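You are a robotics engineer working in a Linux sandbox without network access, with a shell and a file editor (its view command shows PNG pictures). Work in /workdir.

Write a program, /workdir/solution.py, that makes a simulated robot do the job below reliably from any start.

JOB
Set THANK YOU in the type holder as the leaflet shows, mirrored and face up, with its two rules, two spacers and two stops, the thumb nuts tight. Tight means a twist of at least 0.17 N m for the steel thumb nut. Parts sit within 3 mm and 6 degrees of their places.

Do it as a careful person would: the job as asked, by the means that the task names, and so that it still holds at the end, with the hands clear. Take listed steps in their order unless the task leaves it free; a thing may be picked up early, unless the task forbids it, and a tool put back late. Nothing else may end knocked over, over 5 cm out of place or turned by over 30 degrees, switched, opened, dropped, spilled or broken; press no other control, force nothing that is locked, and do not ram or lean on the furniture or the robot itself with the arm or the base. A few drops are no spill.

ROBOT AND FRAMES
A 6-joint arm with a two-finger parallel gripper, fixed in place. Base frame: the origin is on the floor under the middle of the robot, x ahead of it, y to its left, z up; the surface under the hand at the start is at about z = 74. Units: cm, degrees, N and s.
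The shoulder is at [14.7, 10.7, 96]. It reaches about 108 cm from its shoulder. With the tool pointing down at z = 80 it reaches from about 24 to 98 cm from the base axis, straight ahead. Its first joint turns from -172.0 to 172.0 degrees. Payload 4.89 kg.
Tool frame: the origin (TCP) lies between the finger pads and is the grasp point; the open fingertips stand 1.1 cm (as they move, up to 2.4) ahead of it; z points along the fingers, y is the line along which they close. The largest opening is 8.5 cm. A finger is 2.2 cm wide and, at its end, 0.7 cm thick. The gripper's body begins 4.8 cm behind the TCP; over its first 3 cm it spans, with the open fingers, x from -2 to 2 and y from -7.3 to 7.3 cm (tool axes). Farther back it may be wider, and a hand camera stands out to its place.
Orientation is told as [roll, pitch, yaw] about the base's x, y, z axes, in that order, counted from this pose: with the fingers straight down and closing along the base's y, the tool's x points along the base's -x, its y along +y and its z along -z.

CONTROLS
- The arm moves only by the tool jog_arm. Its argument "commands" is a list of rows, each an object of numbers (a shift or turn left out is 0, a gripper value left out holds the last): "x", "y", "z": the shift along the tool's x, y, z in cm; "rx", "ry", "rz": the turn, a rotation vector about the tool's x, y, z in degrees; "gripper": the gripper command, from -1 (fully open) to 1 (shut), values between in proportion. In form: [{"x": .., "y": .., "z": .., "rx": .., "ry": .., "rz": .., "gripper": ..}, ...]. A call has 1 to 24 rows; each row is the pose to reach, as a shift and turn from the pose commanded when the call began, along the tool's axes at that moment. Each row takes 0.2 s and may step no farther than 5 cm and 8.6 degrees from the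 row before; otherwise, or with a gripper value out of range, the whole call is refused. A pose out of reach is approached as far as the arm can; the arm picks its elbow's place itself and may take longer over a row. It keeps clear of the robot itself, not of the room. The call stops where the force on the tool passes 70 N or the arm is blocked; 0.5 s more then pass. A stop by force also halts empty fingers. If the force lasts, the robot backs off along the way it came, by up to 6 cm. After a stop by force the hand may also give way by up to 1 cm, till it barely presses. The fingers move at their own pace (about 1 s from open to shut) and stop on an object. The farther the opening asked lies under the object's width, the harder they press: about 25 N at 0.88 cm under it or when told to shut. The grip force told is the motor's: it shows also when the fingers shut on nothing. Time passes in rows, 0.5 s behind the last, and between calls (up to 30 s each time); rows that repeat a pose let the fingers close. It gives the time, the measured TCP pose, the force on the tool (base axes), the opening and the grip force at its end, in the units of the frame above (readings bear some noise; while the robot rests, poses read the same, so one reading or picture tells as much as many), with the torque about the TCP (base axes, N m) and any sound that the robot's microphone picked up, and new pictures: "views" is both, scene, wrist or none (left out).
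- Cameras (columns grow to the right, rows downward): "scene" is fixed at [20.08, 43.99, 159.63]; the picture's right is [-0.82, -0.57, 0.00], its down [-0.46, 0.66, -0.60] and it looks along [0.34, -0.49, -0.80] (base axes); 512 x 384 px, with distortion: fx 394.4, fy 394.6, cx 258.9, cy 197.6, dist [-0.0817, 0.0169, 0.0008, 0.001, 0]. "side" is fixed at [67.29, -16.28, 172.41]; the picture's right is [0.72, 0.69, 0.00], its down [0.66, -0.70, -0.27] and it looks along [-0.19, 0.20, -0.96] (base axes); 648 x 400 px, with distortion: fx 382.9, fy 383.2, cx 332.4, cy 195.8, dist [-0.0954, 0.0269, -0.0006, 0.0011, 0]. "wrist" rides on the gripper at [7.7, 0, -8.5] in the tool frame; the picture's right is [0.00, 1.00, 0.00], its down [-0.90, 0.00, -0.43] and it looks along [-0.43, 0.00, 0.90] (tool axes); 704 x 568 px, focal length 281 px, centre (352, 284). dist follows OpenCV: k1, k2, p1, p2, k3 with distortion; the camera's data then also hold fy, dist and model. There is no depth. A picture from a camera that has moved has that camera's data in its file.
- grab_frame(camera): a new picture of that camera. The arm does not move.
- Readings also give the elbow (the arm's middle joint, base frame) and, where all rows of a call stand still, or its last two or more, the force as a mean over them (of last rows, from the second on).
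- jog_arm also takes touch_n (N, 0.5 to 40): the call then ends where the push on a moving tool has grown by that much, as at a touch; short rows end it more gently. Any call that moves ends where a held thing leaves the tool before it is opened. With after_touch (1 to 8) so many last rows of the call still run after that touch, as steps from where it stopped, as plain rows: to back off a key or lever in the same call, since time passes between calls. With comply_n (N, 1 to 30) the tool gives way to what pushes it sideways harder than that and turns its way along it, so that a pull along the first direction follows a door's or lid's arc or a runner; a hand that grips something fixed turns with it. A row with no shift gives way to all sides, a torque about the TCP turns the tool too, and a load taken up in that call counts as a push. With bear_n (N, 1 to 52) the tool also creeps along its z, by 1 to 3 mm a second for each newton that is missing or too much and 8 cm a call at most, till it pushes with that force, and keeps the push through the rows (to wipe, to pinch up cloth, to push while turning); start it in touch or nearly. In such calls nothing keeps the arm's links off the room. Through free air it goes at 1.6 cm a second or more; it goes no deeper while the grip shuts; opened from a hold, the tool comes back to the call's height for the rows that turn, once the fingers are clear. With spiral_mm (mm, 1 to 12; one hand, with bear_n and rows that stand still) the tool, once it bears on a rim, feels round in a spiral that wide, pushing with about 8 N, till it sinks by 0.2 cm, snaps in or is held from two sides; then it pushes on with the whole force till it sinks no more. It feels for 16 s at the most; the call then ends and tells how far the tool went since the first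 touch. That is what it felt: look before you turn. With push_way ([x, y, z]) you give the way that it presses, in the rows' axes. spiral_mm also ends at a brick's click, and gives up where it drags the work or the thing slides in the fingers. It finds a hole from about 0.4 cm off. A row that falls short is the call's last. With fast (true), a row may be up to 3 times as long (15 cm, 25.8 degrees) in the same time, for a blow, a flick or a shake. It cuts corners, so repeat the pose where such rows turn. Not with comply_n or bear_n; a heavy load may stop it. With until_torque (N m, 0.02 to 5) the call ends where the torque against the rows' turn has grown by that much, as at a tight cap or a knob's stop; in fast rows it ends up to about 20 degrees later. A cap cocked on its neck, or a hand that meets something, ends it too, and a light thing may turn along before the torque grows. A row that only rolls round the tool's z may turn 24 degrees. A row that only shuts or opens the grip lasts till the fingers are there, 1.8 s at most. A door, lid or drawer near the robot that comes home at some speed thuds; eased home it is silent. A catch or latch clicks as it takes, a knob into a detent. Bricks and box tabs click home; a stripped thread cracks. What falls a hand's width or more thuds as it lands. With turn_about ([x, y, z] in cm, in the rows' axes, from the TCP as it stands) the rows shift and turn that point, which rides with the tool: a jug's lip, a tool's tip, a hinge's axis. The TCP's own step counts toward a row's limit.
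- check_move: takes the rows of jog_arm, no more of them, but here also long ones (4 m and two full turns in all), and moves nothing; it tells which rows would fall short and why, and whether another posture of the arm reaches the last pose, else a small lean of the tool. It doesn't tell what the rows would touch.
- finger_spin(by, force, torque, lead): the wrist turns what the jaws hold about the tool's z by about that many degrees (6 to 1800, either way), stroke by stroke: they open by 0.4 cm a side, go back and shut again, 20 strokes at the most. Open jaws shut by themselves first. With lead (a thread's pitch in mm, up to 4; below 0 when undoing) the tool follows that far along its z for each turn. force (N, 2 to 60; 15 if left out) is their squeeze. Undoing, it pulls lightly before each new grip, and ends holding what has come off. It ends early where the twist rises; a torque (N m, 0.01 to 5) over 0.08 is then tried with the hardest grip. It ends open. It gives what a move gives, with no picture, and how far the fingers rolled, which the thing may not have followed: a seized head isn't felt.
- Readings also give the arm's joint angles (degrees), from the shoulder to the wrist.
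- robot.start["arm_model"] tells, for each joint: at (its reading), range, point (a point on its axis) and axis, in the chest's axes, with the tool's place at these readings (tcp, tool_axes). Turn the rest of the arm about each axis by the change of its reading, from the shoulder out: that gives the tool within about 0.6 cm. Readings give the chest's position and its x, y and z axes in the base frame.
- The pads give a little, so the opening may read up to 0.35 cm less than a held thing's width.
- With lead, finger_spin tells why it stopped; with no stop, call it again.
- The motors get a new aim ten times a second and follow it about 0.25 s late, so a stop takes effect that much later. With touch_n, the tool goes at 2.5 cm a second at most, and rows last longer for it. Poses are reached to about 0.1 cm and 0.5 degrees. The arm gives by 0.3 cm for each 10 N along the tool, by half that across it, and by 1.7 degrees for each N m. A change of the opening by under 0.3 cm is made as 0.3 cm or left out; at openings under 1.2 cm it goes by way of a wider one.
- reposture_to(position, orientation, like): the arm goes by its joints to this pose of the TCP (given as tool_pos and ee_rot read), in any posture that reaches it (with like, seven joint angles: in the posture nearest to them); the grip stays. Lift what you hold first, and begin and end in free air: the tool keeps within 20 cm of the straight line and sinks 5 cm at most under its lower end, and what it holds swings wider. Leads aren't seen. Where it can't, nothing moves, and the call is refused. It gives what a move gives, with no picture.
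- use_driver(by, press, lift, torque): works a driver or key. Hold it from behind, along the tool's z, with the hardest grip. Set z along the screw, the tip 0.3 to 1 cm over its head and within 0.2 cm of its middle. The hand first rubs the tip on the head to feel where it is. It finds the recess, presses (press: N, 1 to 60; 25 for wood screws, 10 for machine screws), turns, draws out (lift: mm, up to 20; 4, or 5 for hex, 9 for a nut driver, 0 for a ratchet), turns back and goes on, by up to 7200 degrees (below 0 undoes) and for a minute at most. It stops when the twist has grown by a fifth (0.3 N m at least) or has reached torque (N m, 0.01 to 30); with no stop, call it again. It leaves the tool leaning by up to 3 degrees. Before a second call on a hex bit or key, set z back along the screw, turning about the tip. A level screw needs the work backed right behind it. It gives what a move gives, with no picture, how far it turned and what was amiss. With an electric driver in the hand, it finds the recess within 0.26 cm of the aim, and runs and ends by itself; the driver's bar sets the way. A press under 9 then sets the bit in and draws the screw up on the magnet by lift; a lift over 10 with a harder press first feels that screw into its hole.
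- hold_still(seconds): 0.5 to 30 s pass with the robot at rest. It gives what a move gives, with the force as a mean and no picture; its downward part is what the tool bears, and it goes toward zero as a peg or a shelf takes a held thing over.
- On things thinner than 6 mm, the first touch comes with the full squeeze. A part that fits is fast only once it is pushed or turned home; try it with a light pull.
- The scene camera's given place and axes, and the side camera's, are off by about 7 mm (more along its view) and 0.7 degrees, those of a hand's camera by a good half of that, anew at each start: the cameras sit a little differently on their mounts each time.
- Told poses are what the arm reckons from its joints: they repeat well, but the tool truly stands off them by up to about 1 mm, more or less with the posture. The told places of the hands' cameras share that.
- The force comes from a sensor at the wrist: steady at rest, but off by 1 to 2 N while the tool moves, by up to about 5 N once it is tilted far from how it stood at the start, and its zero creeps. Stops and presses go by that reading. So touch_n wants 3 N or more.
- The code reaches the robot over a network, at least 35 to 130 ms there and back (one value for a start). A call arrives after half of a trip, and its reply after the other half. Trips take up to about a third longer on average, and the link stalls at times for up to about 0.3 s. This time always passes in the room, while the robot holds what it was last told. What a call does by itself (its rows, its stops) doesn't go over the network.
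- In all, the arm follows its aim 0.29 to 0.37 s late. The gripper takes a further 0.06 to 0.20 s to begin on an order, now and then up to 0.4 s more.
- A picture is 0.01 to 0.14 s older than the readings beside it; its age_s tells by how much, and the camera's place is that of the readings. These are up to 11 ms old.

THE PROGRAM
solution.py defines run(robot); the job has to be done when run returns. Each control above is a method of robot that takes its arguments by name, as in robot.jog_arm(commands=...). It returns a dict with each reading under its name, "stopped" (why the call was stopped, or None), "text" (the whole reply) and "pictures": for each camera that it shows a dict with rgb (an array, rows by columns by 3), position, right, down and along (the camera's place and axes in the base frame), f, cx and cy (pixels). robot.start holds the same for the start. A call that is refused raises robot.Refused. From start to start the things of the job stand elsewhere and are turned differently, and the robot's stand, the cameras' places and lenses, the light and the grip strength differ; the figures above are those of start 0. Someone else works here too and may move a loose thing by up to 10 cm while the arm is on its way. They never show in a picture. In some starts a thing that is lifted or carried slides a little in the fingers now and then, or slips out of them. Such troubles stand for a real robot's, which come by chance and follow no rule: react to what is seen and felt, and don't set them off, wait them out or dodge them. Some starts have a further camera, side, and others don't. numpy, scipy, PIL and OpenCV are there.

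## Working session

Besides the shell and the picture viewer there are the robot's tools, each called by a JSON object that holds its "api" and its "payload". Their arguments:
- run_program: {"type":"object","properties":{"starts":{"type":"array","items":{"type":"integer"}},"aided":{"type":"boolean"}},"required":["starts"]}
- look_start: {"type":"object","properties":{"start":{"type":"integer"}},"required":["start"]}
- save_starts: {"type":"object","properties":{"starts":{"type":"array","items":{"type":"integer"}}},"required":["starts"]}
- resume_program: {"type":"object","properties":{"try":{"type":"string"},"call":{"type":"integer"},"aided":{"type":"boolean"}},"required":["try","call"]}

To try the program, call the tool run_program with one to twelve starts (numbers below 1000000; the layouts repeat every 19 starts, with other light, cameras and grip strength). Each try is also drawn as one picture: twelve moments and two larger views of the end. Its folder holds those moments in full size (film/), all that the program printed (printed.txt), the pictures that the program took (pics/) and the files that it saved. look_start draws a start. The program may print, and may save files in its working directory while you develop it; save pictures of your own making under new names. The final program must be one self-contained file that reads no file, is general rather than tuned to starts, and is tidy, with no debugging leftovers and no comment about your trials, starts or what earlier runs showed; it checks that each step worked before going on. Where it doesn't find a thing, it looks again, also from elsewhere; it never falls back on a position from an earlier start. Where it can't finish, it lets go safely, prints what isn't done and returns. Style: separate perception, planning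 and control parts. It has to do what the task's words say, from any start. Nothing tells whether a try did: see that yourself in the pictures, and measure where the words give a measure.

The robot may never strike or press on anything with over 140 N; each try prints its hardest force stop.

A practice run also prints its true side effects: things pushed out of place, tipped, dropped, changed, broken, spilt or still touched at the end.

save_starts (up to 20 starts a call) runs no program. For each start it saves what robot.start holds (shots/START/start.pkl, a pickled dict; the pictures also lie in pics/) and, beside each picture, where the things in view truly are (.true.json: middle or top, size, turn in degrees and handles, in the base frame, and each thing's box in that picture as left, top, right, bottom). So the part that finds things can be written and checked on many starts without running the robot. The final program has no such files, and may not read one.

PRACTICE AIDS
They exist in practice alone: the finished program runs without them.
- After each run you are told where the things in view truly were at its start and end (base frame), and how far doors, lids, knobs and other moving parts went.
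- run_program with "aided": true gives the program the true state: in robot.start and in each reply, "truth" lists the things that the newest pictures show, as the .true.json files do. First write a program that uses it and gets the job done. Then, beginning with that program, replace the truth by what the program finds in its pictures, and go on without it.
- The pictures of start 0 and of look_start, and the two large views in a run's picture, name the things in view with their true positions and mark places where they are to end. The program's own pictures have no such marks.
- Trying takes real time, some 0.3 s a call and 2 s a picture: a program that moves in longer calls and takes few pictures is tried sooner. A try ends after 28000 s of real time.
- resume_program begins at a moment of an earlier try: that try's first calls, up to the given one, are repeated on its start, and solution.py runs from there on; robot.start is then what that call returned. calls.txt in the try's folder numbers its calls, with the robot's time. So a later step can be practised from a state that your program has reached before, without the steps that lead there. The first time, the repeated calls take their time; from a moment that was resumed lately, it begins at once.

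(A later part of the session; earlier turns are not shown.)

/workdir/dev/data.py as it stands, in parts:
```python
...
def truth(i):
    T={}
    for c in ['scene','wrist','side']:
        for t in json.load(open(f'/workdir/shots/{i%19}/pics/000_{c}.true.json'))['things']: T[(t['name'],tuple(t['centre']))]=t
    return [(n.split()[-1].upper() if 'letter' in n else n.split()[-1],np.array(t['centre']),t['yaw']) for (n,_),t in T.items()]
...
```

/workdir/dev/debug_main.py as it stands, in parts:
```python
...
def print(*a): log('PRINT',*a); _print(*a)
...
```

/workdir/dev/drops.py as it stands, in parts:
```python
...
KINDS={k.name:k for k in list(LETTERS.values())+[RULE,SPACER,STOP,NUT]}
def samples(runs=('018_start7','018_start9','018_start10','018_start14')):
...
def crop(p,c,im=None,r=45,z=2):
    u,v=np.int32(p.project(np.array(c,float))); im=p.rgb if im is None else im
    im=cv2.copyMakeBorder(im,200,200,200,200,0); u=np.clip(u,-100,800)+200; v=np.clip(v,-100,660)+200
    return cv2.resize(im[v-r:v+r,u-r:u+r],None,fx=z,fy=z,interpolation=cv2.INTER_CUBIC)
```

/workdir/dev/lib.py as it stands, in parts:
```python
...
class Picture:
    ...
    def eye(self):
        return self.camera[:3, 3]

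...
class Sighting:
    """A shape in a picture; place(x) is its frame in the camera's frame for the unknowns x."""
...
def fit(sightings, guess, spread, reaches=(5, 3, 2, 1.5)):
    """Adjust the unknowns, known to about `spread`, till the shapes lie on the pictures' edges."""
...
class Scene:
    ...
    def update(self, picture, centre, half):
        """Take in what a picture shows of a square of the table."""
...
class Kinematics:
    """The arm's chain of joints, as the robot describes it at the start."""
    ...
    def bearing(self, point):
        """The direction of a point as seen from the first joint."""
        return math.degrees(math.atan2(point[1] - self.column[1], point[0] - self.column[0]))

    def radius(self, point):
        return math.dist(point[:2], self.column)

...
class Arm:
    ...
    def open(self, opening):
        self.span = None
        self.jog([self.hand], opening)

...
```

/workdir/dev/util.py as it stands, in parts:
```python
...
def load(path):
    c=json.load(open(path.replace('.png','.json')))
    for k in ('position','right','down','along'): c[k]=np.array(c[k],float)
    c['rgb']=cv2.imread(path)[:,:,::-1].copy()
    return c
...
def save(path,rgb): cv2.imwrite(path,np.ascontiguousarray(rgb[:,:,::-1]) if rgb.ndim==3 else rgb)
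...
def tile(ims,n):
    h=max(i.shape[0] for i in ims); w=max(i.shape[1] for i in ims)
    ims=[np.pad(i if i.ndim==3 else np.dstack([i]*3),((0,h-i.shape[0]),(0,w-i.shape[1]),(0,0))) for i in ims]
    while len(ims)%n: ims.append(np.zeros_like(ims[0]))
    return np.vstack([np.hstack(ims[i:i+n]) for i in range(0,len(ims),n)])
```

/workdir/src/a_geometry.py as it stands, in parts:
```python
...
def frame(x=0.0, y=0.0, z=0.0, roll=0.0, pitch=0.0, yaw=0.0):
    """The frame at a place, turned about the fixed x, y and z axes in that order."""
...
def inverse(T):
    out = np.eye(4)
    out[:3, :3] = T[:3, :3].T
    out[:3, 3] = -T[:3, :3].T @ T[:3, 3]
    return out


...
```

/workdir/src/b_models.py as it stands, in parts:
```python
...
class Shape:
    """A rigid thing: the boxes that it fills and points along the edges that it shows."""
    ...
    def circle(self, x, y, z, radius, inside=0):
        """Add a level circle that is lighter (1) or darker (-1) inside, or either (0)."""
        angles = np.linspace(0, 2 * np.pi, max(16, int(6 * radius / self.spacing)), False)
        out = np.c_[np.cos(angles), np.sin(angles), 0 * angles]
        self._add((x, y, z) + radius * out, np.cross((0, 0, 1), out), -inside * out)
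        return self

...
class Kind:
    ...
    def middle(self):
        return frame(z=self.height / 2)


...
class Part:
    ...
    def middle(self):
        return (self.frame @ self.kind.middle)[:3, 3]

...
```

```bash
cd /workdir; cat src/h_job.py; cat dev/debug_main.py dev/drop_main.py dev/drops.py dev/t_loc.py dev/data.py
```

```text
# ======================================================================================
# Control: the job
# ======================================================================================

TABLE_Z = 74.0
TWIST, SURE_TWIST = 0.3, 0.22
CALIBRATION_VIEWS = ((-3, 0, 20, 0, 0), (0, 1, 24, 90, 20), (3, 0, 20, 180, 0), (0, -7, 18, 90, -18))
SURVEY_VIEWS = ((0, -24), (-27, -24), (-27, -7), (-27, 9), (0, 7), (27, 9), (27, -7), (27, -24))
SEARCH_VIEWS = ((38, -14), (38, 4), (33, 16), (14, 2), (-14, 2), (-33, 14), (-38, -2), (-38, -20),
                (-18, -32), (-14, -15), (14, -15), (18, -32))


class Job:
    def __init__(self, robot):
        self.robot = robot
        self.arm = Arm(robot)
        self.steps, self.done = leaflet_steps(), []
        self.table = self.scene = self.planner = None
        self.held = None

    # ---- Looking around --------------------------------------------------------------

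    def spot_holder(self):
        """A rough frame of the holder from the fixed cameras; the arm steps aside if need be."""
        arm, start = self.arm, self.arm.hand
        pictures = {name: data for name, data in self.robot.start["pictures"].items() if name != "wrist"}
        for swing in (30, -30, None):
            for data in pictures.values():
                score, holder = guess_holder(Picture(data), np.array([50.0, 0.0]), 100, 0.6,
                                             TABLE_Z, range(0, 360, 5))
                if score > 0.72:
                    return holder
            if swing:
                column = frame(*arm.kinematics.column)
                arm.move(column @ frame(z=10, yaw=swing) @ inverse(column) @ start)
                pictures = {name: self.robot.grab_frame(camera=name)["pictures"][name] for name in pictures}
        raise Trouble("the holder was not found")

    def view_holder(self, holder, x, y, height, turn, pitch):
        """A picture from a point near the holder's middle."""
        eye = apply(holder @ HOLDER_MIDDLE, (x, y, height))
        self.arm.move(viewpoint(self.arm.kinematics, eye, yaw_of(holder) + turn, pitch), opening=FULL_OPENING)
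        return self.arm.look()

    def survey(self):
        """Calibrate the wrist camera on the holder, then find the leaflets and the parts."""
        arm, holder = self.arm, self.spot_holder()
        pictures, guesses = [], []
        for view in ((0, -3, 30, 90, 0),) + CALIBRATION_VIEWS:
            picture = self.view_holder(holder, *view)
            score, guess = guess_holder(picture, (holder @ HOLDER_MIDDLE)[:2, 3], 22, 0.25, TABLE_Z,
                                        yaw_of(holder) + np.arange(-9, 10, 1.5))
            if score > 0.55:
                holder = guesses[0] if guesses else guess
                pictures.append(picture)
                guesses.append(guess)
        if len(pictures) < 3:
            raise Trouble("the wrist camera does not find the holder")
        arm.mount, holder, _ = calibrate(pictures, *first_estimate(pictures, guesses))
        wide = [self.view_holder(holder, x, y, 30, 90, 0) for x, y in SURVEY_VIEWS]
        arm.mount, holder, support = calibrate(pictures + wide, arm.mount, holder)
        if support < 0.6:
            raise Trouble("the holder could not be measured")
        for picture in pictures + wide:
            picture.camera = picture.told @ arm.mount
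            picture.show_hand(picture.hand, picture.opening)
        self.table = Table(holder, pictures[0])
        self.table.find_leaflets(pictures + wide)
        self.scene = Scene(self.table)
        self.planner = Planner(arm.kinematics, self.scene)
        for picture in pictures[:1] + wide:
            self.scene.update(picture, picture.eye[:2], 26)

    def go(self, goal, opening=None):
        arm = self.arm
        shift = arm.CARRY_SHIFT if arm.span else arm.FREE_SHIFT
        arm.follow(self.planner.route(arm.hand, arm.joints, goal, shift), opening)

    def look_at(self, point, height, turn=90):
        self.go(self.planner.view(point, height, yaw_of(self.table.holder) + turn), FULL_OPENING)
        picture = self.arm.look()
        self.scene.update(picture, picture.eye[:2], height)
        return picture

    def find(self, kind, near):
        """A loose part of a kind; looks around `near`, and then everywhere, if none is known."""
        views = [(near, 22, 90), (near, 30, 0)] if near is not None else []
        views += [(apply(self.table.middle, (x, y, 0)), 24, 90) for x, y in SEARCH_VIEWS]
        for view in views + [None]:
            parts = [part for part in self.scene.loose if part.kind is kind]
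            if parts:
                return min(parts, key=lambda part: distance(part.frame, self.table.middle))
            if view:
                self.look_at(*view)
        raise Missing(f"no loose {kind.name} was found")

    # ---- Taking parts and putting them down ------------------------------------------

    def pick(self, part):
        """Look at a part from close by, take it and lift it; returns the grip."""
        arm, grasp = self.arm, None
        for _ in range(4):
            grasp, earlier = self.planner.grasp(part, arm.hand), grasp
            if grasp is None and earlier is None:
                self.look_at(part.frame[:3, 3], 20)
                part = self.scene.nearest(part)
                grasp = self.planner.grasp(part, arm.hand)
            if grasp is None:
                raise Trouble(f"there is no way to grasp the {part.kind.name}")
            step = inverse(arm.hand) @ grasp.hover
            if earlier and np.linalg.norm(step[:3, 3]) < 1.5 and abs(yaw_of(step)) < 20:
                break
            self.go(grasp.hover, grasp.opening)
            self.scene.update(arm.look(), part.frame[:2, 3], 11)
            part = self.scene.nearest(part)
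        else:
            raise Trouble(f"the {part.kind.name} does not stay in sight")
        arm.move(raised(grasp.hand, 3.5), opening=grasp.opening)
        self.scene.loose.remove(part)
        if arm.feel((0, 0, grasp.hand[2, 3] - arm.hand[2, 3]), force=6, step=0.35):
            raise Trouble(f"the fingers touched something beside the {part.kind.name}")
        if not arm.grip(grasp.grip.span):
            raise Trouble(f"the fingers missed the {part.kind.name}")
        x, _, z = (inverse(arm.hand) @ grasp.hand)[:3, 3]
        self.held = Part(part.kind, frame(x, 0, z) @ inverse(grasp.grip.hand))
        self.lift()
        return grasp.grip

    def lift(self):
        self.arm.rise(self.table.z + carry_height(self.held.kind) - self.held_frame()[2, 3])

    def carry(self, T):
        """Bring the held part over a frame, at carrying height."""
        above = raised(T, self.table.z + carry_height(self.held.kind) - T[2, 3])
        self.go(above @ inverse(self.held.frame))

    def held_frame(self):
        return self.arm.hand @ self.held.frame

    def let_go(self, rise=4.0):
        arm = self.arm
        arm.open(min(arm.opening + 0.8, FULL_OPENING))
        self.held = None
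        arm.rise(rise)

    def put_down(self):
        """Stand the held part on a free place of the table."""
        arm, kind = self.arm, self.held.kind
        self.lift()
        for place in itertools.islice(self.planner.free_places(kind, self.held.frame, arm.hand), 0, 9, 3):
            self.carry(place)
            touched = arm.feel((0, 0, place[2, 3] - 0.8 - self.held_frame()[2, 3]), force=4, step=0.25)
            if not touched or self.held_frame()[2, 3] < place[2, 3] + 1.0:
                self.let_go(rise=6.0)
                self.scene.loose.append(Part(kind, place, 0.6, 30.0))
                return self.scene.loose[-1]
            arm.rise(3.0)
        raise Trouble("there is no free place on the table")

    # ---- Setting parts in the holder -------------------------------------------------

    def sight(self, step):
        """Measure the held part and the holder in one picture; returns the step's frame."""
        picture = self.arm.look()
        seen = measure_held(picture, step.kind, self.held.frame)
        if seen.quality < 0.55:
            raise Trouble(f"the {step.kind.name} is not seen well in the fingers")
        self.held.frame = inverse(self.arm.hand) @ seen.frame
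        if tilt_of(self.held.frame) > 8:
            raise Trouble(f"the {step.kind.name} has turned in the fingers")
        return measure_holder(picture, self.table.holder, self.scene.set + [seen]) @ step.place

    def sink(self, level, slack, forces):
        """Lower the held part to a level, or `slack` short of it; tells whether it got there."""
        for force in forces:
            self.arm.feel((0, 0, level - self.held_frame()[2, 3]), force, step=0.15)
            if self.held_frame()[2, 3] < level + slack:
                return True
        return False

    def lowest_level(self, target):
        """How low the held part can be brought before it meets the floor or the fingers the rails."""
        tip = -self.held.frame[2, 3] - finger_reach(self.arm.opening)
        return target[2, 3] + max(0.0, RAIL_Z - FLOOR_Z - tip)

    def slide_in(self, target):
        """Lower a letter or spacer into its channel and push it up to its neighbour."""
        self.arm.aim(raised(target @ frame(-0.6), RAIL_Z - FLOOR_Z + 0.35) @ inverse(self.held.frame), 0.07)
        if not self.sink(self.lowest_level(target) + 0.1, 0.25, (3.5, 5, 7)):
            return False
        for force in (4, 6, 8):
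            short = -(inverse(target) @ self.held_frame())[0, 3]
            lift = self.lowest_level(target) + 0.15 - self.held_frame()[2, 3]
            self.arm.feel(target[:3, 0] * (short + 0.3) + (0, 0, lift), force, step=0.15)
            if (inverse(target) @ self.held_frame())[0, 3] > -0.12:
                break
        return True

    def slip_on(self, target):
        """Lower a stop or a nut over its stud."""
        floor = target[2, 3] - (STOP_FLAT if self.held.kind is NUT else 0)
        above = raised(target, floor + STUD_Z - FLOOR_Z + 0.35 - target[2, 3])
        self.arm.aim(above @ inverse(self.held.frame), 0.035)
        if self.held.kind is NUT:
            return self.sink(floor + THREAD_Z - FLOOR_Z - 0.25, 0.6, (3.5, 5, 7))
        return self.sink(self.lowest_level(target) - 0.1, 0.4, (3.5, 5, 7))

    def tip_in(self, target):
        """Dip one end of a rule in its slot, slide it to the end wall and lay the rule down."""
        arm, end, depth = self.arm, frame(RULE.length / 2), 0.45
        tipped = target @ frame(-0.6) @ end @ frame(pitch=4.5) @ inverse(end)
        arm.aim(raised(tipped, RAIL_Z - FLOOR_Z + 0.35) @ inverse(self.held.frame), 0.05)
        if not self.sink(raised(tipped, RAIL_Z - FLOOR_Z - depth)[2, 3], 0.15, (3.5,)):
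            return False
        arm.feel(target[:3, 0] * 1.1, 3.5, step=0.12)
        pivot = frame(*-0.04 * target[:3, 0]) @ self.held_frame() @ end
        arm.jog([pivot @ frame(pitch=-0.5 * i) @ inverse(end) @ inverse(self.held.frame)
                 for i in range(1, 10)], touch_n=5)
        return (tilt_of(self.held_frame()) < 1.5
                and self.sink(self.lowest_level(target) - 0.1, 0.35, (3.5, 5)))

    def insert(self, step):
        """Bring the held part into its place, measuring anew after each miss."""
        kind = step.kind
        way_in = {RULE: self.tip_in, STOP: self.slip_on, NUT: self.slip_on}.get(kind, self.slide_in)
        place = self.table.holder @ step.place
        for x, y in ((0, 0), (0, 0), (0.07, 0.05), (-0.07, -0.05), (-0.05, 0.07), (0.05, -0.07)):
            self.carry(place if way_in == self.slip_on else place @ frame(-0.6))
            if way_in(self.sight(step) @ frame(x, y)):
                return
            self.lift()
        raise Trouble(f"the {kind.name} does not go in")

    def tighten(self):
        """Run the held nut down its stud till the twist is reached."""
        arm, stud, wide = self.arm, self.held_frame(), NUT.width + 0.9
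        arm.open(wide)
        self.held = None
        for tip in (0.8, 0.4, 0.4, 0.4, 0.4, 0.4):
            z = self.table.z + RAIL_Z + tip + finger_reach(NUT.width)
            arm.move(frame(*stud[:2, 3], z, yaw=yaw_of(self.table.holder)), opening=wide)
            if arm.spin(900, TWIST) >= SURE_TWIST:
                return
        raise Trouble("the nut does not get tight")

    def check(self, step):
        """Whether the step's part is seen to sit in its place."""
        picture = self.arm.look()
        expected = Part(step.kind, self.table.holder @ step.place)
        holder = measure_holder(picture, self.table.holder, self.scene.set + [expected])
        hidden = picture.hidden
        seen = measure_part(picture, step.kind, holder @ step.place, (0.3, 0.2, 0.01, 0.1, 0.1, 2), hidden)
        error = inverse(holder @ step.place) @ seen.frame
        self.error = coordinates(error), seen.quality
        return seen.quality > 0.55 and np.abs(error[:3, 3]).max() < 0.25 and tilt_of(error) < 5

    def carry_out(self, step):
        near = None
        for _ in range(8):
            try:
                part = self.find(step.kind, near)
                near = part.frame[:3, 3]
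                if not self.pick(part).final:
                    self.put_down()
                    continue
                self.insert(step)
                if step.kind is NUT:
                    self.tighten()
                self.let_go()
                self.check(step)
                self.scene.set.append(Part(step.kind, self.table.holder @ step.place))
                self.done.append(step)
                return
            except Missing:
                raise
            except Trouble as trouble:
                print(f"{step}: {trouble}")
                if self.arm.span:
                    self.put_down()
                else:
                    near = self.arm.hand[:3, 3]
                    self.held = None
                    self.arm.open(self.arm.opening + 0.8)
                    self.arm.rise(8.0)
                    self.look_at(near, 22)
        raise Trouble(f"the {step} could not be set")


def run(robot):
    job = Job(robot)
    try:
        job.survey()
        for step in job.steps:
            job.carry_out(step)
    except Trouble as trouble:
        print("Stopped:", trouble)
    job.arm.rise(10)




# ---- dev only ----
import pickle, time, traceback
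np.set_printoptions(suppress=True,precision=3,linewidth=200)
_LOG=open("log.txt","w"); _PICS=[]; _J=[None]
def log(*a): _LOG.write(" ".join(map(str,a))+"\n"); _LOG.flush()
_print=print
def print(*a): log('PRINT',*a); _print(*a)
def _rel():
    j=_J[0]
    if j is None or j.table is None: return ''
    T=j.arm.hand@j.held.frame if j.held else j.arm.hand
    return ('P' if j.held else 'H')+str(coordinates(inverse(j.table.holder)@T))
def _wrap(owner,name,show):
    f=owner[name] if isinstance(owner,dict) else getattr(owner,name)
    def g(*a,**k):
        r=f(*a,**k)
        try:
            s=show(r,*a,**k)
            if s is not None: log(' ',name,s)
        except Exception: log(traceback.format_exc())
        return r
    owner.__setitem__(name,g) if isinstance(owner,dict) else setattr(owner,name,g)
_read=Arm._read
def _r(self,reply): self.reply=reply; _read(self,reply)
Arm._read=_r
def _look(r,arm):
    j=_J[0]; _PICS.append(dict(rgb=r.rgb,told=r.told,hand=r.hand,opening=r.opening,f=r.focal[0],tag=len(j.done),held=(j.held.kind.name,j.held.frame.copy()) if j.held else None)); return '#%d t=%.0f'%(len(_PICS)-1,arm.reply['t'])
_wrap(Arm,'look',_look)
_wrap(Arm,'feel',lambda r,arm,shift,force,step=0:f"{np.round(shift,2)} {force} -> {r} {_rel()} F{arm.reply['wrist_force']}")
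_wrap(Arm,'aim',lambda r,arm,goal,tol:f"{coordinates(inverse(goal)@arm.hand)}")
_wrap(Arm,'grip',lambda r,arm,span:f"{r} {span} {arm.opening} {arm.reply['gripper_force']}")
_wrap(Arm,'spin',lambda r,arm,a,t:f"{r} {_rel()} rolled {arm.reply.get('fingers rolled')} {arm.stopped}")
_wrap(Planner,'grasp',lambda r,pl,part,h:f"{part.kind.name} q{part.quality:.2f} r{part.range:.0f} {coordinates(part.frame)} -> "+(f"{np.round(coordinates(r.grip.hand),1)} final {r.grip.final} open {r.opening:.1f}" if r else 'NONE'))
_wrap(globals(),'measure_held',lambda r,p,kind,held:f"q{r.quality:.2f} {coordinates(inverse(p.hand@held)@r.frame)}")
_wrap(globals(),'measure_holder',lambda r,p,H,parts:f"{coordinates(inverse(H)@r)}")
_wrap(globals(),'calibrate',lambda r,*a:f"{coordinates(r[0])} {coordinates(r[1])} {r[2]:.2f}")
_wrap(Job,'check',lambda r,j,step:f"{r} {getattr(j,'error','')}")
_wrap(Job,'survey',lambda r,j:' '.join(sorted(p.kind.name for p in j.scene.loose)))
_wrap(Job,'put_down',lambda r,j,*a,**k:f"{_rel()}")
for _n in ('tip_in','slip_on','slide_in'): _wrap(Job,_n,lambda r,j,*a:f"{r} {_rel()}")
_jog=Arm.jog
def _jg(self,*a,**k):
    p0=_rel(); t0=self.reply['t']
    try: return _jog(self,*a,**k)
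    except Slipped: log('  SLIP from',p0,'to',_rel(),'t',t0,self.reply['t'],self.stopped,self.opening,self.reply.get('sound')); raise
Arm.jog=_jg
_co=Job.carry_out
def _c(self,step,*a): log('STEP',step); return _co(self,step,*a)
Job.carry_out=_c
_ji=Job.__init__
def _i(self,robot): _J[0]=self; _ji(self,robot)
Job.__init__=_i
_run=run
def run(robot):
    try: _run(robot)
    except Exception: log(traceback.format_exc()); raise
    finally:
        j=_J[0]; log('END done',len(j.done),'cpu',round(time.process_time()))
        for d in _PICS: d['rgb']=cv2.imencode('.png',d['rgb'])[1] if 0 else None
        if j.table: pickle.dump(dict(H=j.table.holder,mount=j.arm.mount,leaflets=j.table.leaflets,pics=_PICS),open('log.pkl','wb'))
def _things(robot):
    return robot.grab_frame(camera='scene')['truth']
def _run(robot):
    job=Job(robot); arm=job.arm
    rng=np.random.default_rng(int(abs(robot.start['pictures']['scene']['position'][0])*1000))
    job.survey(); table=job.table
    gf=robot.grab_frame; last={}
    def look():
        r=gf(camera='wrist'); last['t']=r['truth']
        picture=Picture(r['pictures']['wrist'],arm.mount); picture.show_hand(arm.hand,arm.opening)
        _look(picture,arm); return picture
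    nset=int(rng.integers(2,8))
    for step in job.steps[:nset]: job.carry_out(step)
    rest=list(job.steps[nset:]); rng.shuffle(rest)
    spots=[(-3,2),(-14,-3),(-8,-8.3)]
    for n,step in enumerate(rest):
        try:
            part=job.find(step.kind,None)
            job.pick(part)
            if n<len(spots): place=table.holder@frame(*np.array(spots[n])+rng.uniform(-1.5,1.5,2),yaw=rng.uniform(-60,60))
            else:
                places=list(itertools.islice(job.planner.free_places(step.kind,job.held.frame,arm.hand),6)); place=places[int(rng.integers(len(places)))]
            job.carry(place)
            tilt=frame(roll=rng.uniform(-25,25),pitch=rng.uniform(-45,28)) if n>=len(spots) else frame(roll=rng.uniform(-10,10),pitch=rng.uniform(-15,15))
            arm.move(raised(arm.hand,1.5)); arm.move(arm.hand@tilt)
            at=job.held_frame()[:3,3]
            job.held=None; arm.open(7.0); arm.rise(6)
        except Trouble as t:
            log('TROUBLE',t); job.held=None; at=arm.hand[:3,3]; arm.open(7.0); arm.rise(8)
        known=[(p.kind.name,p.frame) for p in job.scene.loose]; done=[(p.kind.name,p.frame) for p in job.scene.set]
        job.go(job.planner.view(at,22,yaw_of(table.holder)+90),FULL_OPENING); look()
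        name=step.kind.name
        c=[t for t in last['t'] if t['name'].lower().endswith(' '+name.lower())]
        if not c: continue
        t=min(c,key=lambda t:np.linalg.norm(np.array(t['centre'][:2])-at[:2])); c=np.array(t['centre'])
        _PICS[-1]['extra']=dict(kind=name,truth=t,at=at,loose=known,set=done,all=last['t'])
        log('DROP',len(_PICS)-1,name,np.round(apply(inverse(table.holder),c),1),'tilt',t['tilt'],'moved',round(np.linalg.norm(c[:2]-at[:2]),1))
        for x,y,turn in ((12,0,90),(-12,0,90),(0,-12,0),(0,12,0)):
            job.go(job.planner.view(c+table.holder[:3,:3]@(x,y,0),17,yaw_of(table.holder)+turn),FULL_OPENING); look()
        ghost=Kind('junk',step.kind.length,step.kind.width,step.kind.height,step.kind.shape,360)
        job.scene.set.append(Part(ghost,frame(c[0],c[1],c[2]-1.1,yaw=t['yaw']))); job.scene.loose=[p for p in job.scene.loose if not p.overlaps(job.scene.set[-1])]
from data import *
KINDS={k.name:k for k in list(LETTERS.values())+[RULE,SPACER,STOP,NUT]}
def samples(runs=('018_start7','018_start9','018_start10','018_start14')):
    for run in runs:
        L,table,pic=runlog(run)
        for i,d in enumerate(L['pics']):
            e=d.get('extra')
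            if e:
                sc=Scene(table)
                sc.loose=[Part(KINDS[n],T) for n,T in e['loose']]
                sc.set=[Part(KINDS[n],T) for n,T in e['set'] if n!='junk']
                sc.junk=[T for n,T in e['set'] if n=='junk']
                yield run,i,e,sc,(lambda i=i,pic=pic:[pic(j) for j in range(i,i+5)])
def crop(p,c,im=None,r=45,z=2):
    u,v=np.int32(p.project(np.array(c,float))); im=p.rgb if im is None else im
    im=cv2.copyMakeBorder(im,200,200,200,200,0); u=np.clip(u,-100,800)+200; v=np.clip(v,-100,660)+200
    return cv2.resize(im[v-r:v+r,u-r:u+r],None,fx=z,fy=z,interpolation=cv2.INTER_CUBIC)
from drops import *
import multiprocessing as mp
S=list(samples())
if len(sys.argv)>1: S=[s for s in S if f"{s[0][9:]}:{s[1]}" in sys.argv[1].split(',') or s[2]['kind'] in sys.argv[1].split(',')]
def one(n):
    cv2.setNumThreads(1)
    run,i,e,sc,P=S[n]; P=P(); t=e['truth']; kind=KINDS[e['kind']]; c=np.array(t['centre']); t0=time.process_time()
    rng=np.random.default_rng(n)
    sc.loose=[p for p in sc.loose if not (p.kind is kind and np.linalg.norm(p.middle-c)<1.5)]
    ev=[Evidence(p,sc,kind) for p in P]
    r=locate(kind,ev,sc.table,c[:2]+rng.normal(size=2)*0.8)
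    ims=[]
    rr=100 if kind.length>5 else 50
    for j in (1,4):
        im=P[j].rgb if r is None else draw(P[j],r)
        ims.append(np.uint8(255*(crop(P[j],c,im,r=rr,z=75/rr)/255.)**0.75))
    im=np.hstack(ims); cv2.putText(im,f"{run[9:]}:{i} {e['kind']} {t['tilt']}",(2,11),0,0.4,(0,0,255),1)
    if r is None: return f"{run[9:]}:{i} {kind.name} NONE BAD",im
    d=np.linalg.norm(r.middle-c); dt=abs(tilt_of(r.frame)-t['tilt'])
    if kind is SPACER: dt=min(dt,abs(wrap(dt,90)))
    return f"{run[9:]}:{i} {kind.name} q{r.quality:.2f} d{d:.2f} tilt {tilt_of(r.frame):.0f}/{t['tilt']} {time.process_time()-t0:.0f}s"+(' BAD' if d>0.3 or dt>6 else ''),im
with mp.Pool(2) as pool: R=pool.map(one,range(len(S)),1)
print('; '.join(r[0] for r in R if 'BAD' not in r[0])); print('\n'.join(r[0] for r in R if 'BAD' in r[0]))
bad=[r[1] for r in R if 'BAD' in r[0] or len(sys.argv)>1]
if bad: save('/workdir/pics/t.png',tile(bad,5))
import sys,time,pickle,json,glob; sys.path.insert(0,'/workdir/dev')
from lib import *
from util import save,tile
np.set_printoptions(suppress=True,precision=3,linewidth=170)
def truth(i):
    T={}
    for c in ['scene','wrist','side']:
        for t in json.load(open(f'/workdir/shots/{i%19}/pics/000_{c}.true.json'))['things']: T[(t['name'],tuple(t['centre']))]=t
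    return [(n.split()[-1].upper() if 'letter' in n else n.split()[-1],np.array(t['centre']),t['yaw']) for (n,_),t in T.items()]
def mkpic(d,mount):
    t=d['told']; p=Picture(dict(rgb=d['rgb'],f=d['f'],cx=352,cy=284,right=t[:3,0],down=t[:3,1],along=t[:3,2],position=t[:3,3]),mount)
    p.hand,p.opening=d['hand'],d['opening']; p.hidden=p.cover([(finger_boxes(p.opening)+hand_boxes(p.opening)[8:10],p.hand)],3); return p
def survey(i):
    L=pickle.load(open(glob.glob(f'/workdir/runs/00[57]_start{i}/log.pkl')[0],'rb'))
    return L['H'],L['mount'],[mkpic(d,L['mount']) for d in L['pics']]
STARTS=[0,1,2,4,5,6,8,10,11,13,15,17]
def runlog(run):
    L=pickle.load(open(f'/workdir/runs/{run}/log.pkl','rb'))
    F=sorted(glob.glob(f'/workdir/runs/{run}/pics/*wrist.png'))[1:]
    def pic(i):
        d=dict(L['pics'][i]); d['rgb']=cv2.imread(F[i])[:,:,::-1]
        p=mkpic(d,L['mount']); p.show_hand(p.hand,p.opening); p.held=d['held']; p.tag=d['tag']; p.extra=d.get('extra'); return p
    table=Table(L['H'],pic(0)); table.leaflets=L['leaflets']
    return L,table,pic
def draw(p,part,im=None,col=(255,0,0),z=1):
    im=p.rgb.copy() if im is None else im
    sh=part.kind.shape; vis=sh.visible_from(apply(inverse(part.frame),p.eye))
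    for u,v in (p.project(apply(part.frame,sh.points[vis]))+0.5)*z-0.5:
        if 0<=u<im.shape[1]-1 and 0<=v<im.shape[0]-1: im[int(round(v)),int(round(u))]=col
    return im
```

View /workdir/pics/t.png

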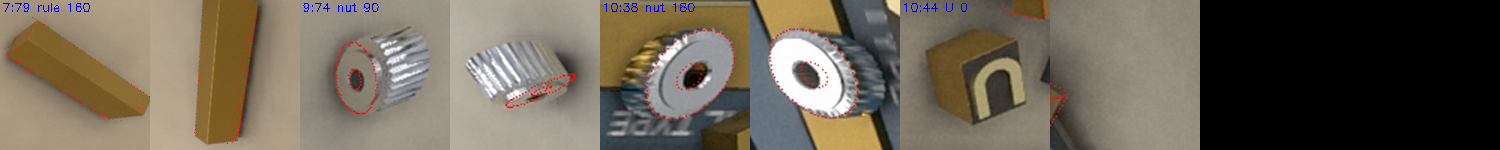

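View /workdir/start0/pics/000_wrist.png

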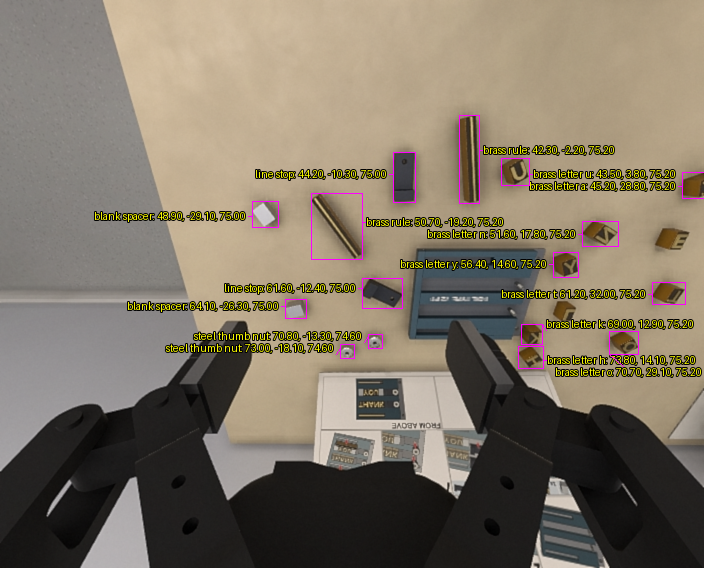

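```bash
cd /workdir; export OMP_NUM_THREADS=1; cat > /tmp/a.py <<'E'
from data import *
s=pickle.load(open('/workdir/shots/0/start.pkl','rb'))
K=Kinematics(s)
print(K.home,K.limits); print(K.points); print(K.axes); print(K.hand)
for i in range(19):
    s=pickle.load(open(f'/workdir/shots/{i}/start.pkl','rb')); K=Kinematics(s)
    T=[t for t in truth(i) if t[0]=='holder']
    print(i,K.points[1],[np.round((K.radius(t[1]),K.bearing(t[1]),t[2])) for t in T][:1],end='; ')
E
cd dev; python /tmp/a.py 2>&1 || PYTHONPATH=. python /tmp/a.py; ls ../runs | tail -20; ls ../runs/018_start7
```

```text
Traceback (most recent call last):
  File "/tmp/a.py", line 1, in <module>
    from data import *
ModuleNotFoundError: No module named 'data'
007_start8
008_start0
009_start0
010_start0
011_start0
012_start1
012_start2
012_start3
012_start4
012_start5
012_start6
013_start6
014_start6
015_start6
016_start6
017_start6
018_start10
018_start14
018_start7
018_start9
calls.txt
film
film.png
log.pkl
log.txt
pics
printed.txt
solution.pyTraceback (most recent call last):
  File "/tmp/a.py", line 1, in <module>
    from data import *
  File "/workdir/dev/data.py", line 2, in <module>
    from lib import *
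  File "/workdir/dev/lib.py", line 12, in <module>
    import cv2
ModuleNotFoundError: No module named 'cv2'
```

```bash
cd /workdir; echo $PYTHONPATH; cat > dev/r <<'E'
#!/bin/bash
# run python from stdin inside dev/
export OMP_NUM_THREADS=1; cd /workdir/dev; cat > _tmp.py; python _tmp.py "$@"
E
chmod +x dev/r; dev/r < /tmp/a.py
```

```text
[-39.26  -6.33 108.99 102.67  90.05 -39.3 ] [[-170.  170.]
 [ -95.  112.]
 [   2.  164.]
 [ -66.  273.]
 [-170.  170.]
 [-175.  175.]]
[[  6.      0.012  95.98 ]
 [ 14.726  10.706  95.98 ]
 [  2.809   3.521 138.22 ]
 [ 32.438 -20.667 129.63 ]
 [ 40.474 -10.834 129.63 ]
 [ 48.207 -17.171 119.63 ]]
[[ 0.     0.     1.   ]
 [ 0.632  0.775  0.   ]
 [ 0.632  0.775  0.   ]
 [-0.632 -0.775  0.   ]
 [-0.775  0.632 -0.   ]
 [-0.    -0.001 -1.   ]]
[[  1.     -0.002   0.     48.21 ]
 [  0.002   1.      0.    -17.18 ]
 [ -0.      0.      1.    105.43 ]
 [  0.      0.      0.      1.   ]]
0 [14.726 10.706 95.98 ] []; 1 [16.136  9.376 95.98 ] []; 2 [ 6.444 13.773 96.   ] []; 3 [18.768  5.228 96.   ] []; 4 [13.075 11.845 96.   ] []; 5 [-2.934 10.519 96.02 ] []; 6 [ 7.85 13.68 96.01] []; 7 [10.68 12.96 96.01] []; 8 [13.015 11.885 95.99 ] []; 9 [ 7.215 13.753 96.   ] []; 10 [ 5.03 13.77 96.01] []; 11 [13.895 11.326 96.01 ] []; 12 [14.236 11.086 95.99 ] []; 13 [-3.524  9.969 96.01 ] []; 14 [ 4.15 13.69 96.01] []; 15 [-0.13 12.36 96.01] []; 16 [-2.46 10.9  96.01] []; 17 [13.51 11.58 96.01] []; 18 [ 4.29 13.71 96.  ] []; 
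```

```bash
cd /workdir; dev/r <<'E'
from drops import *
import multiprocessing as mp
S=list(samples())
def one(n):
    cv2.setNumThreads(1)
    run,i,e,sc,P=S[n]; P=P(); t=e['truth']; kind=KINDS[e['kind']]; c=np.array(t['centre'])
    for p in sc.loose: p.quality=0.8; p.range=30
    before=list(sc.loose)
    sc.update(P[0],P[0].eye[:2],22)
    new=[p for p in sc.loose if np.linalg.norm(p.middle[:2]-c[:2])<2.5]
    return f"{run[9:]}:{i} {kind.name} {t['tilt']} "+' '.join(f"[{p.kind.name} q{p.quality:.2f} d{np.linalg.norm(p.middle-c):.1f}]" for p in new)
with mp.Pool(2) as pool: R=pool.map(one,range(len(S)),1)
print('; '.join(R))
ims=[]
for run,i,e,sc,P in S:
    if e['kind']=='nut' and e['truth']['tilt']>10:
        P=P(); ims+= [crop(p,e['truth']['centre'],r=35,z=4) for p in P[1:]]
save('/workdir/pics/t.png',tile(ims,4))
E
```

```text
7:31 rule 96 ; 7:37 U 0 [U q0.91 d0.1]; 7:43 nut 0 [nut q0.77 d0.1]; 7:49 stop 0 [stop q0.74 d0.1]; 7:55 nut 0 [nut q0.61 d0.1]; 7:61 spacer 90 [spacer q0.70 d0.1]; 7:67 Y 90 ; 7:73 spacer 90 [spacer q0.58 d0.6]; 7:79 rule 160 ; 7:85 stop 0 [stop q0.65 d0.1]; 7:91 O 90 ; 9:32 U 0 ; 9:38 spacer 0 [spacer q0.78 d0.1]; 9:44 stop 0 [stop q0.85 d0.2]; 9:50 nut 0 [nut q0.76 d0.1]; 9:56 Y 0 [Y q0.97 d0.1]; 9:62 rule 90 ; 9:68 rule 90 ; 9:74 nut 90 ; 9:80 O 0 [O q0.94 d0.1]; 9:86 stop 0 [stop q0.81 d0.1]; 10:26 rule 90 ; 10:32 rule 90 ; 10:38 nut 180 ; 10:44 U 0 [U q0.92 d0.1]; 10:50 spacer 180 [spacer q0.93 d0.1]; 10:56 stop 0 [stop q0.80 d0.1]; 10:62 spacer 0 [spacer q0.96 d0.1]; 10:68 O 90 ; 10:74 K 90 ; 10:80 stop 0 [stop q0.91 d0.1]; 10:86 Y 90 ; 10:92 nut 180 [nut q0.55 d0.0]; 14:31 stop 0 ; 14:37 O 90 [U q0.73 d2.4]; 14:43 U 90 ; 14:49 Y 90 ; 14:55 nut 0 [nut q0.67 d0.1]; 14:61 rule 90 ; 14:67 spacer 90 [spacer q0.94 d0.0]; 14:73 stop 0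 [stop q0.86 d0.0]; 14:79 nut 0 [nut q0.70 d0.1]; 14:85 spacer 0 [spacer q0.89 d0.0]; 14:91 rule 90 
```

View /workdir/pics/t.png

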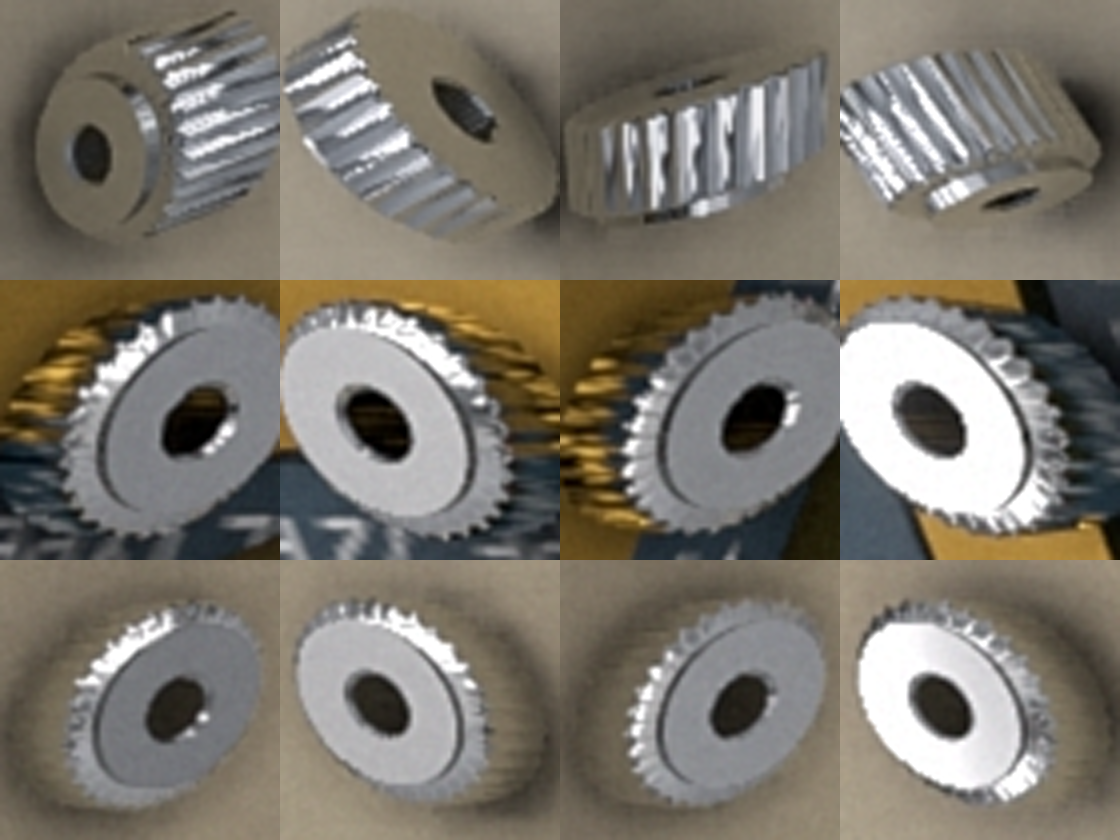

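```bash
cd /workdir; dev/r <<'E'
from drops import *
S=[s for s in samples() if s[2]['kind']=='nut' and s[2]['truth']['tilt']>100]
for run,i,e,sc,P in S:
    P=P(); c=np.array(e['truth']['centre'])
    for r,z in ((0.33,0),(0.87,0),(1.14,0.25)):
        sh=Shape([(-.1,.1,-.1,.1,-1,-.9)],0.08).circle(0,0,0,r)
        T=frame(*c+(0,0,0.65-z))
        sg=[Sighting(p,sh,lambda x,p=p:inverse(p.camera)@T@frame(*x[:3])@np.diag([1+x[3]/r,1+x[3]/r,1,1])) for p in P[1:]]
        f=fit(sg,np.zeros(4),(.2,.2,.2,.1),(3,2,1.5,1.5)); print(i,r,z,f.x,f.support,T[2,3]+f.x[2]-sc.table.z)
E
```

```text
38 0.33 0 [ 0.002  0.035 -0.079 -0.002] 0.84375 3.1530823133827965
38 0.87 0 [ 0.018  0.036 -0.014  0.038] 0.8769230769230769 3.2182242645787653
38 1.14 0.25 [ 0.005  0.042 -0.01  -0.012] 0.7441176470588236 2.9723569429275187
92 0.33 0 [-0.021 -0.049 -0.035  0.004] 0.8020833333333334 1.2966389469661408
92 0.87 0 [-0.014 -0.044  0.022  0.036] 0.9115384615384615 1.3537503303013523
92 1.14 0.25 [-0.018 -0.026  0.034 -0.037] 0.6441176470588236 1.116382517290262
```

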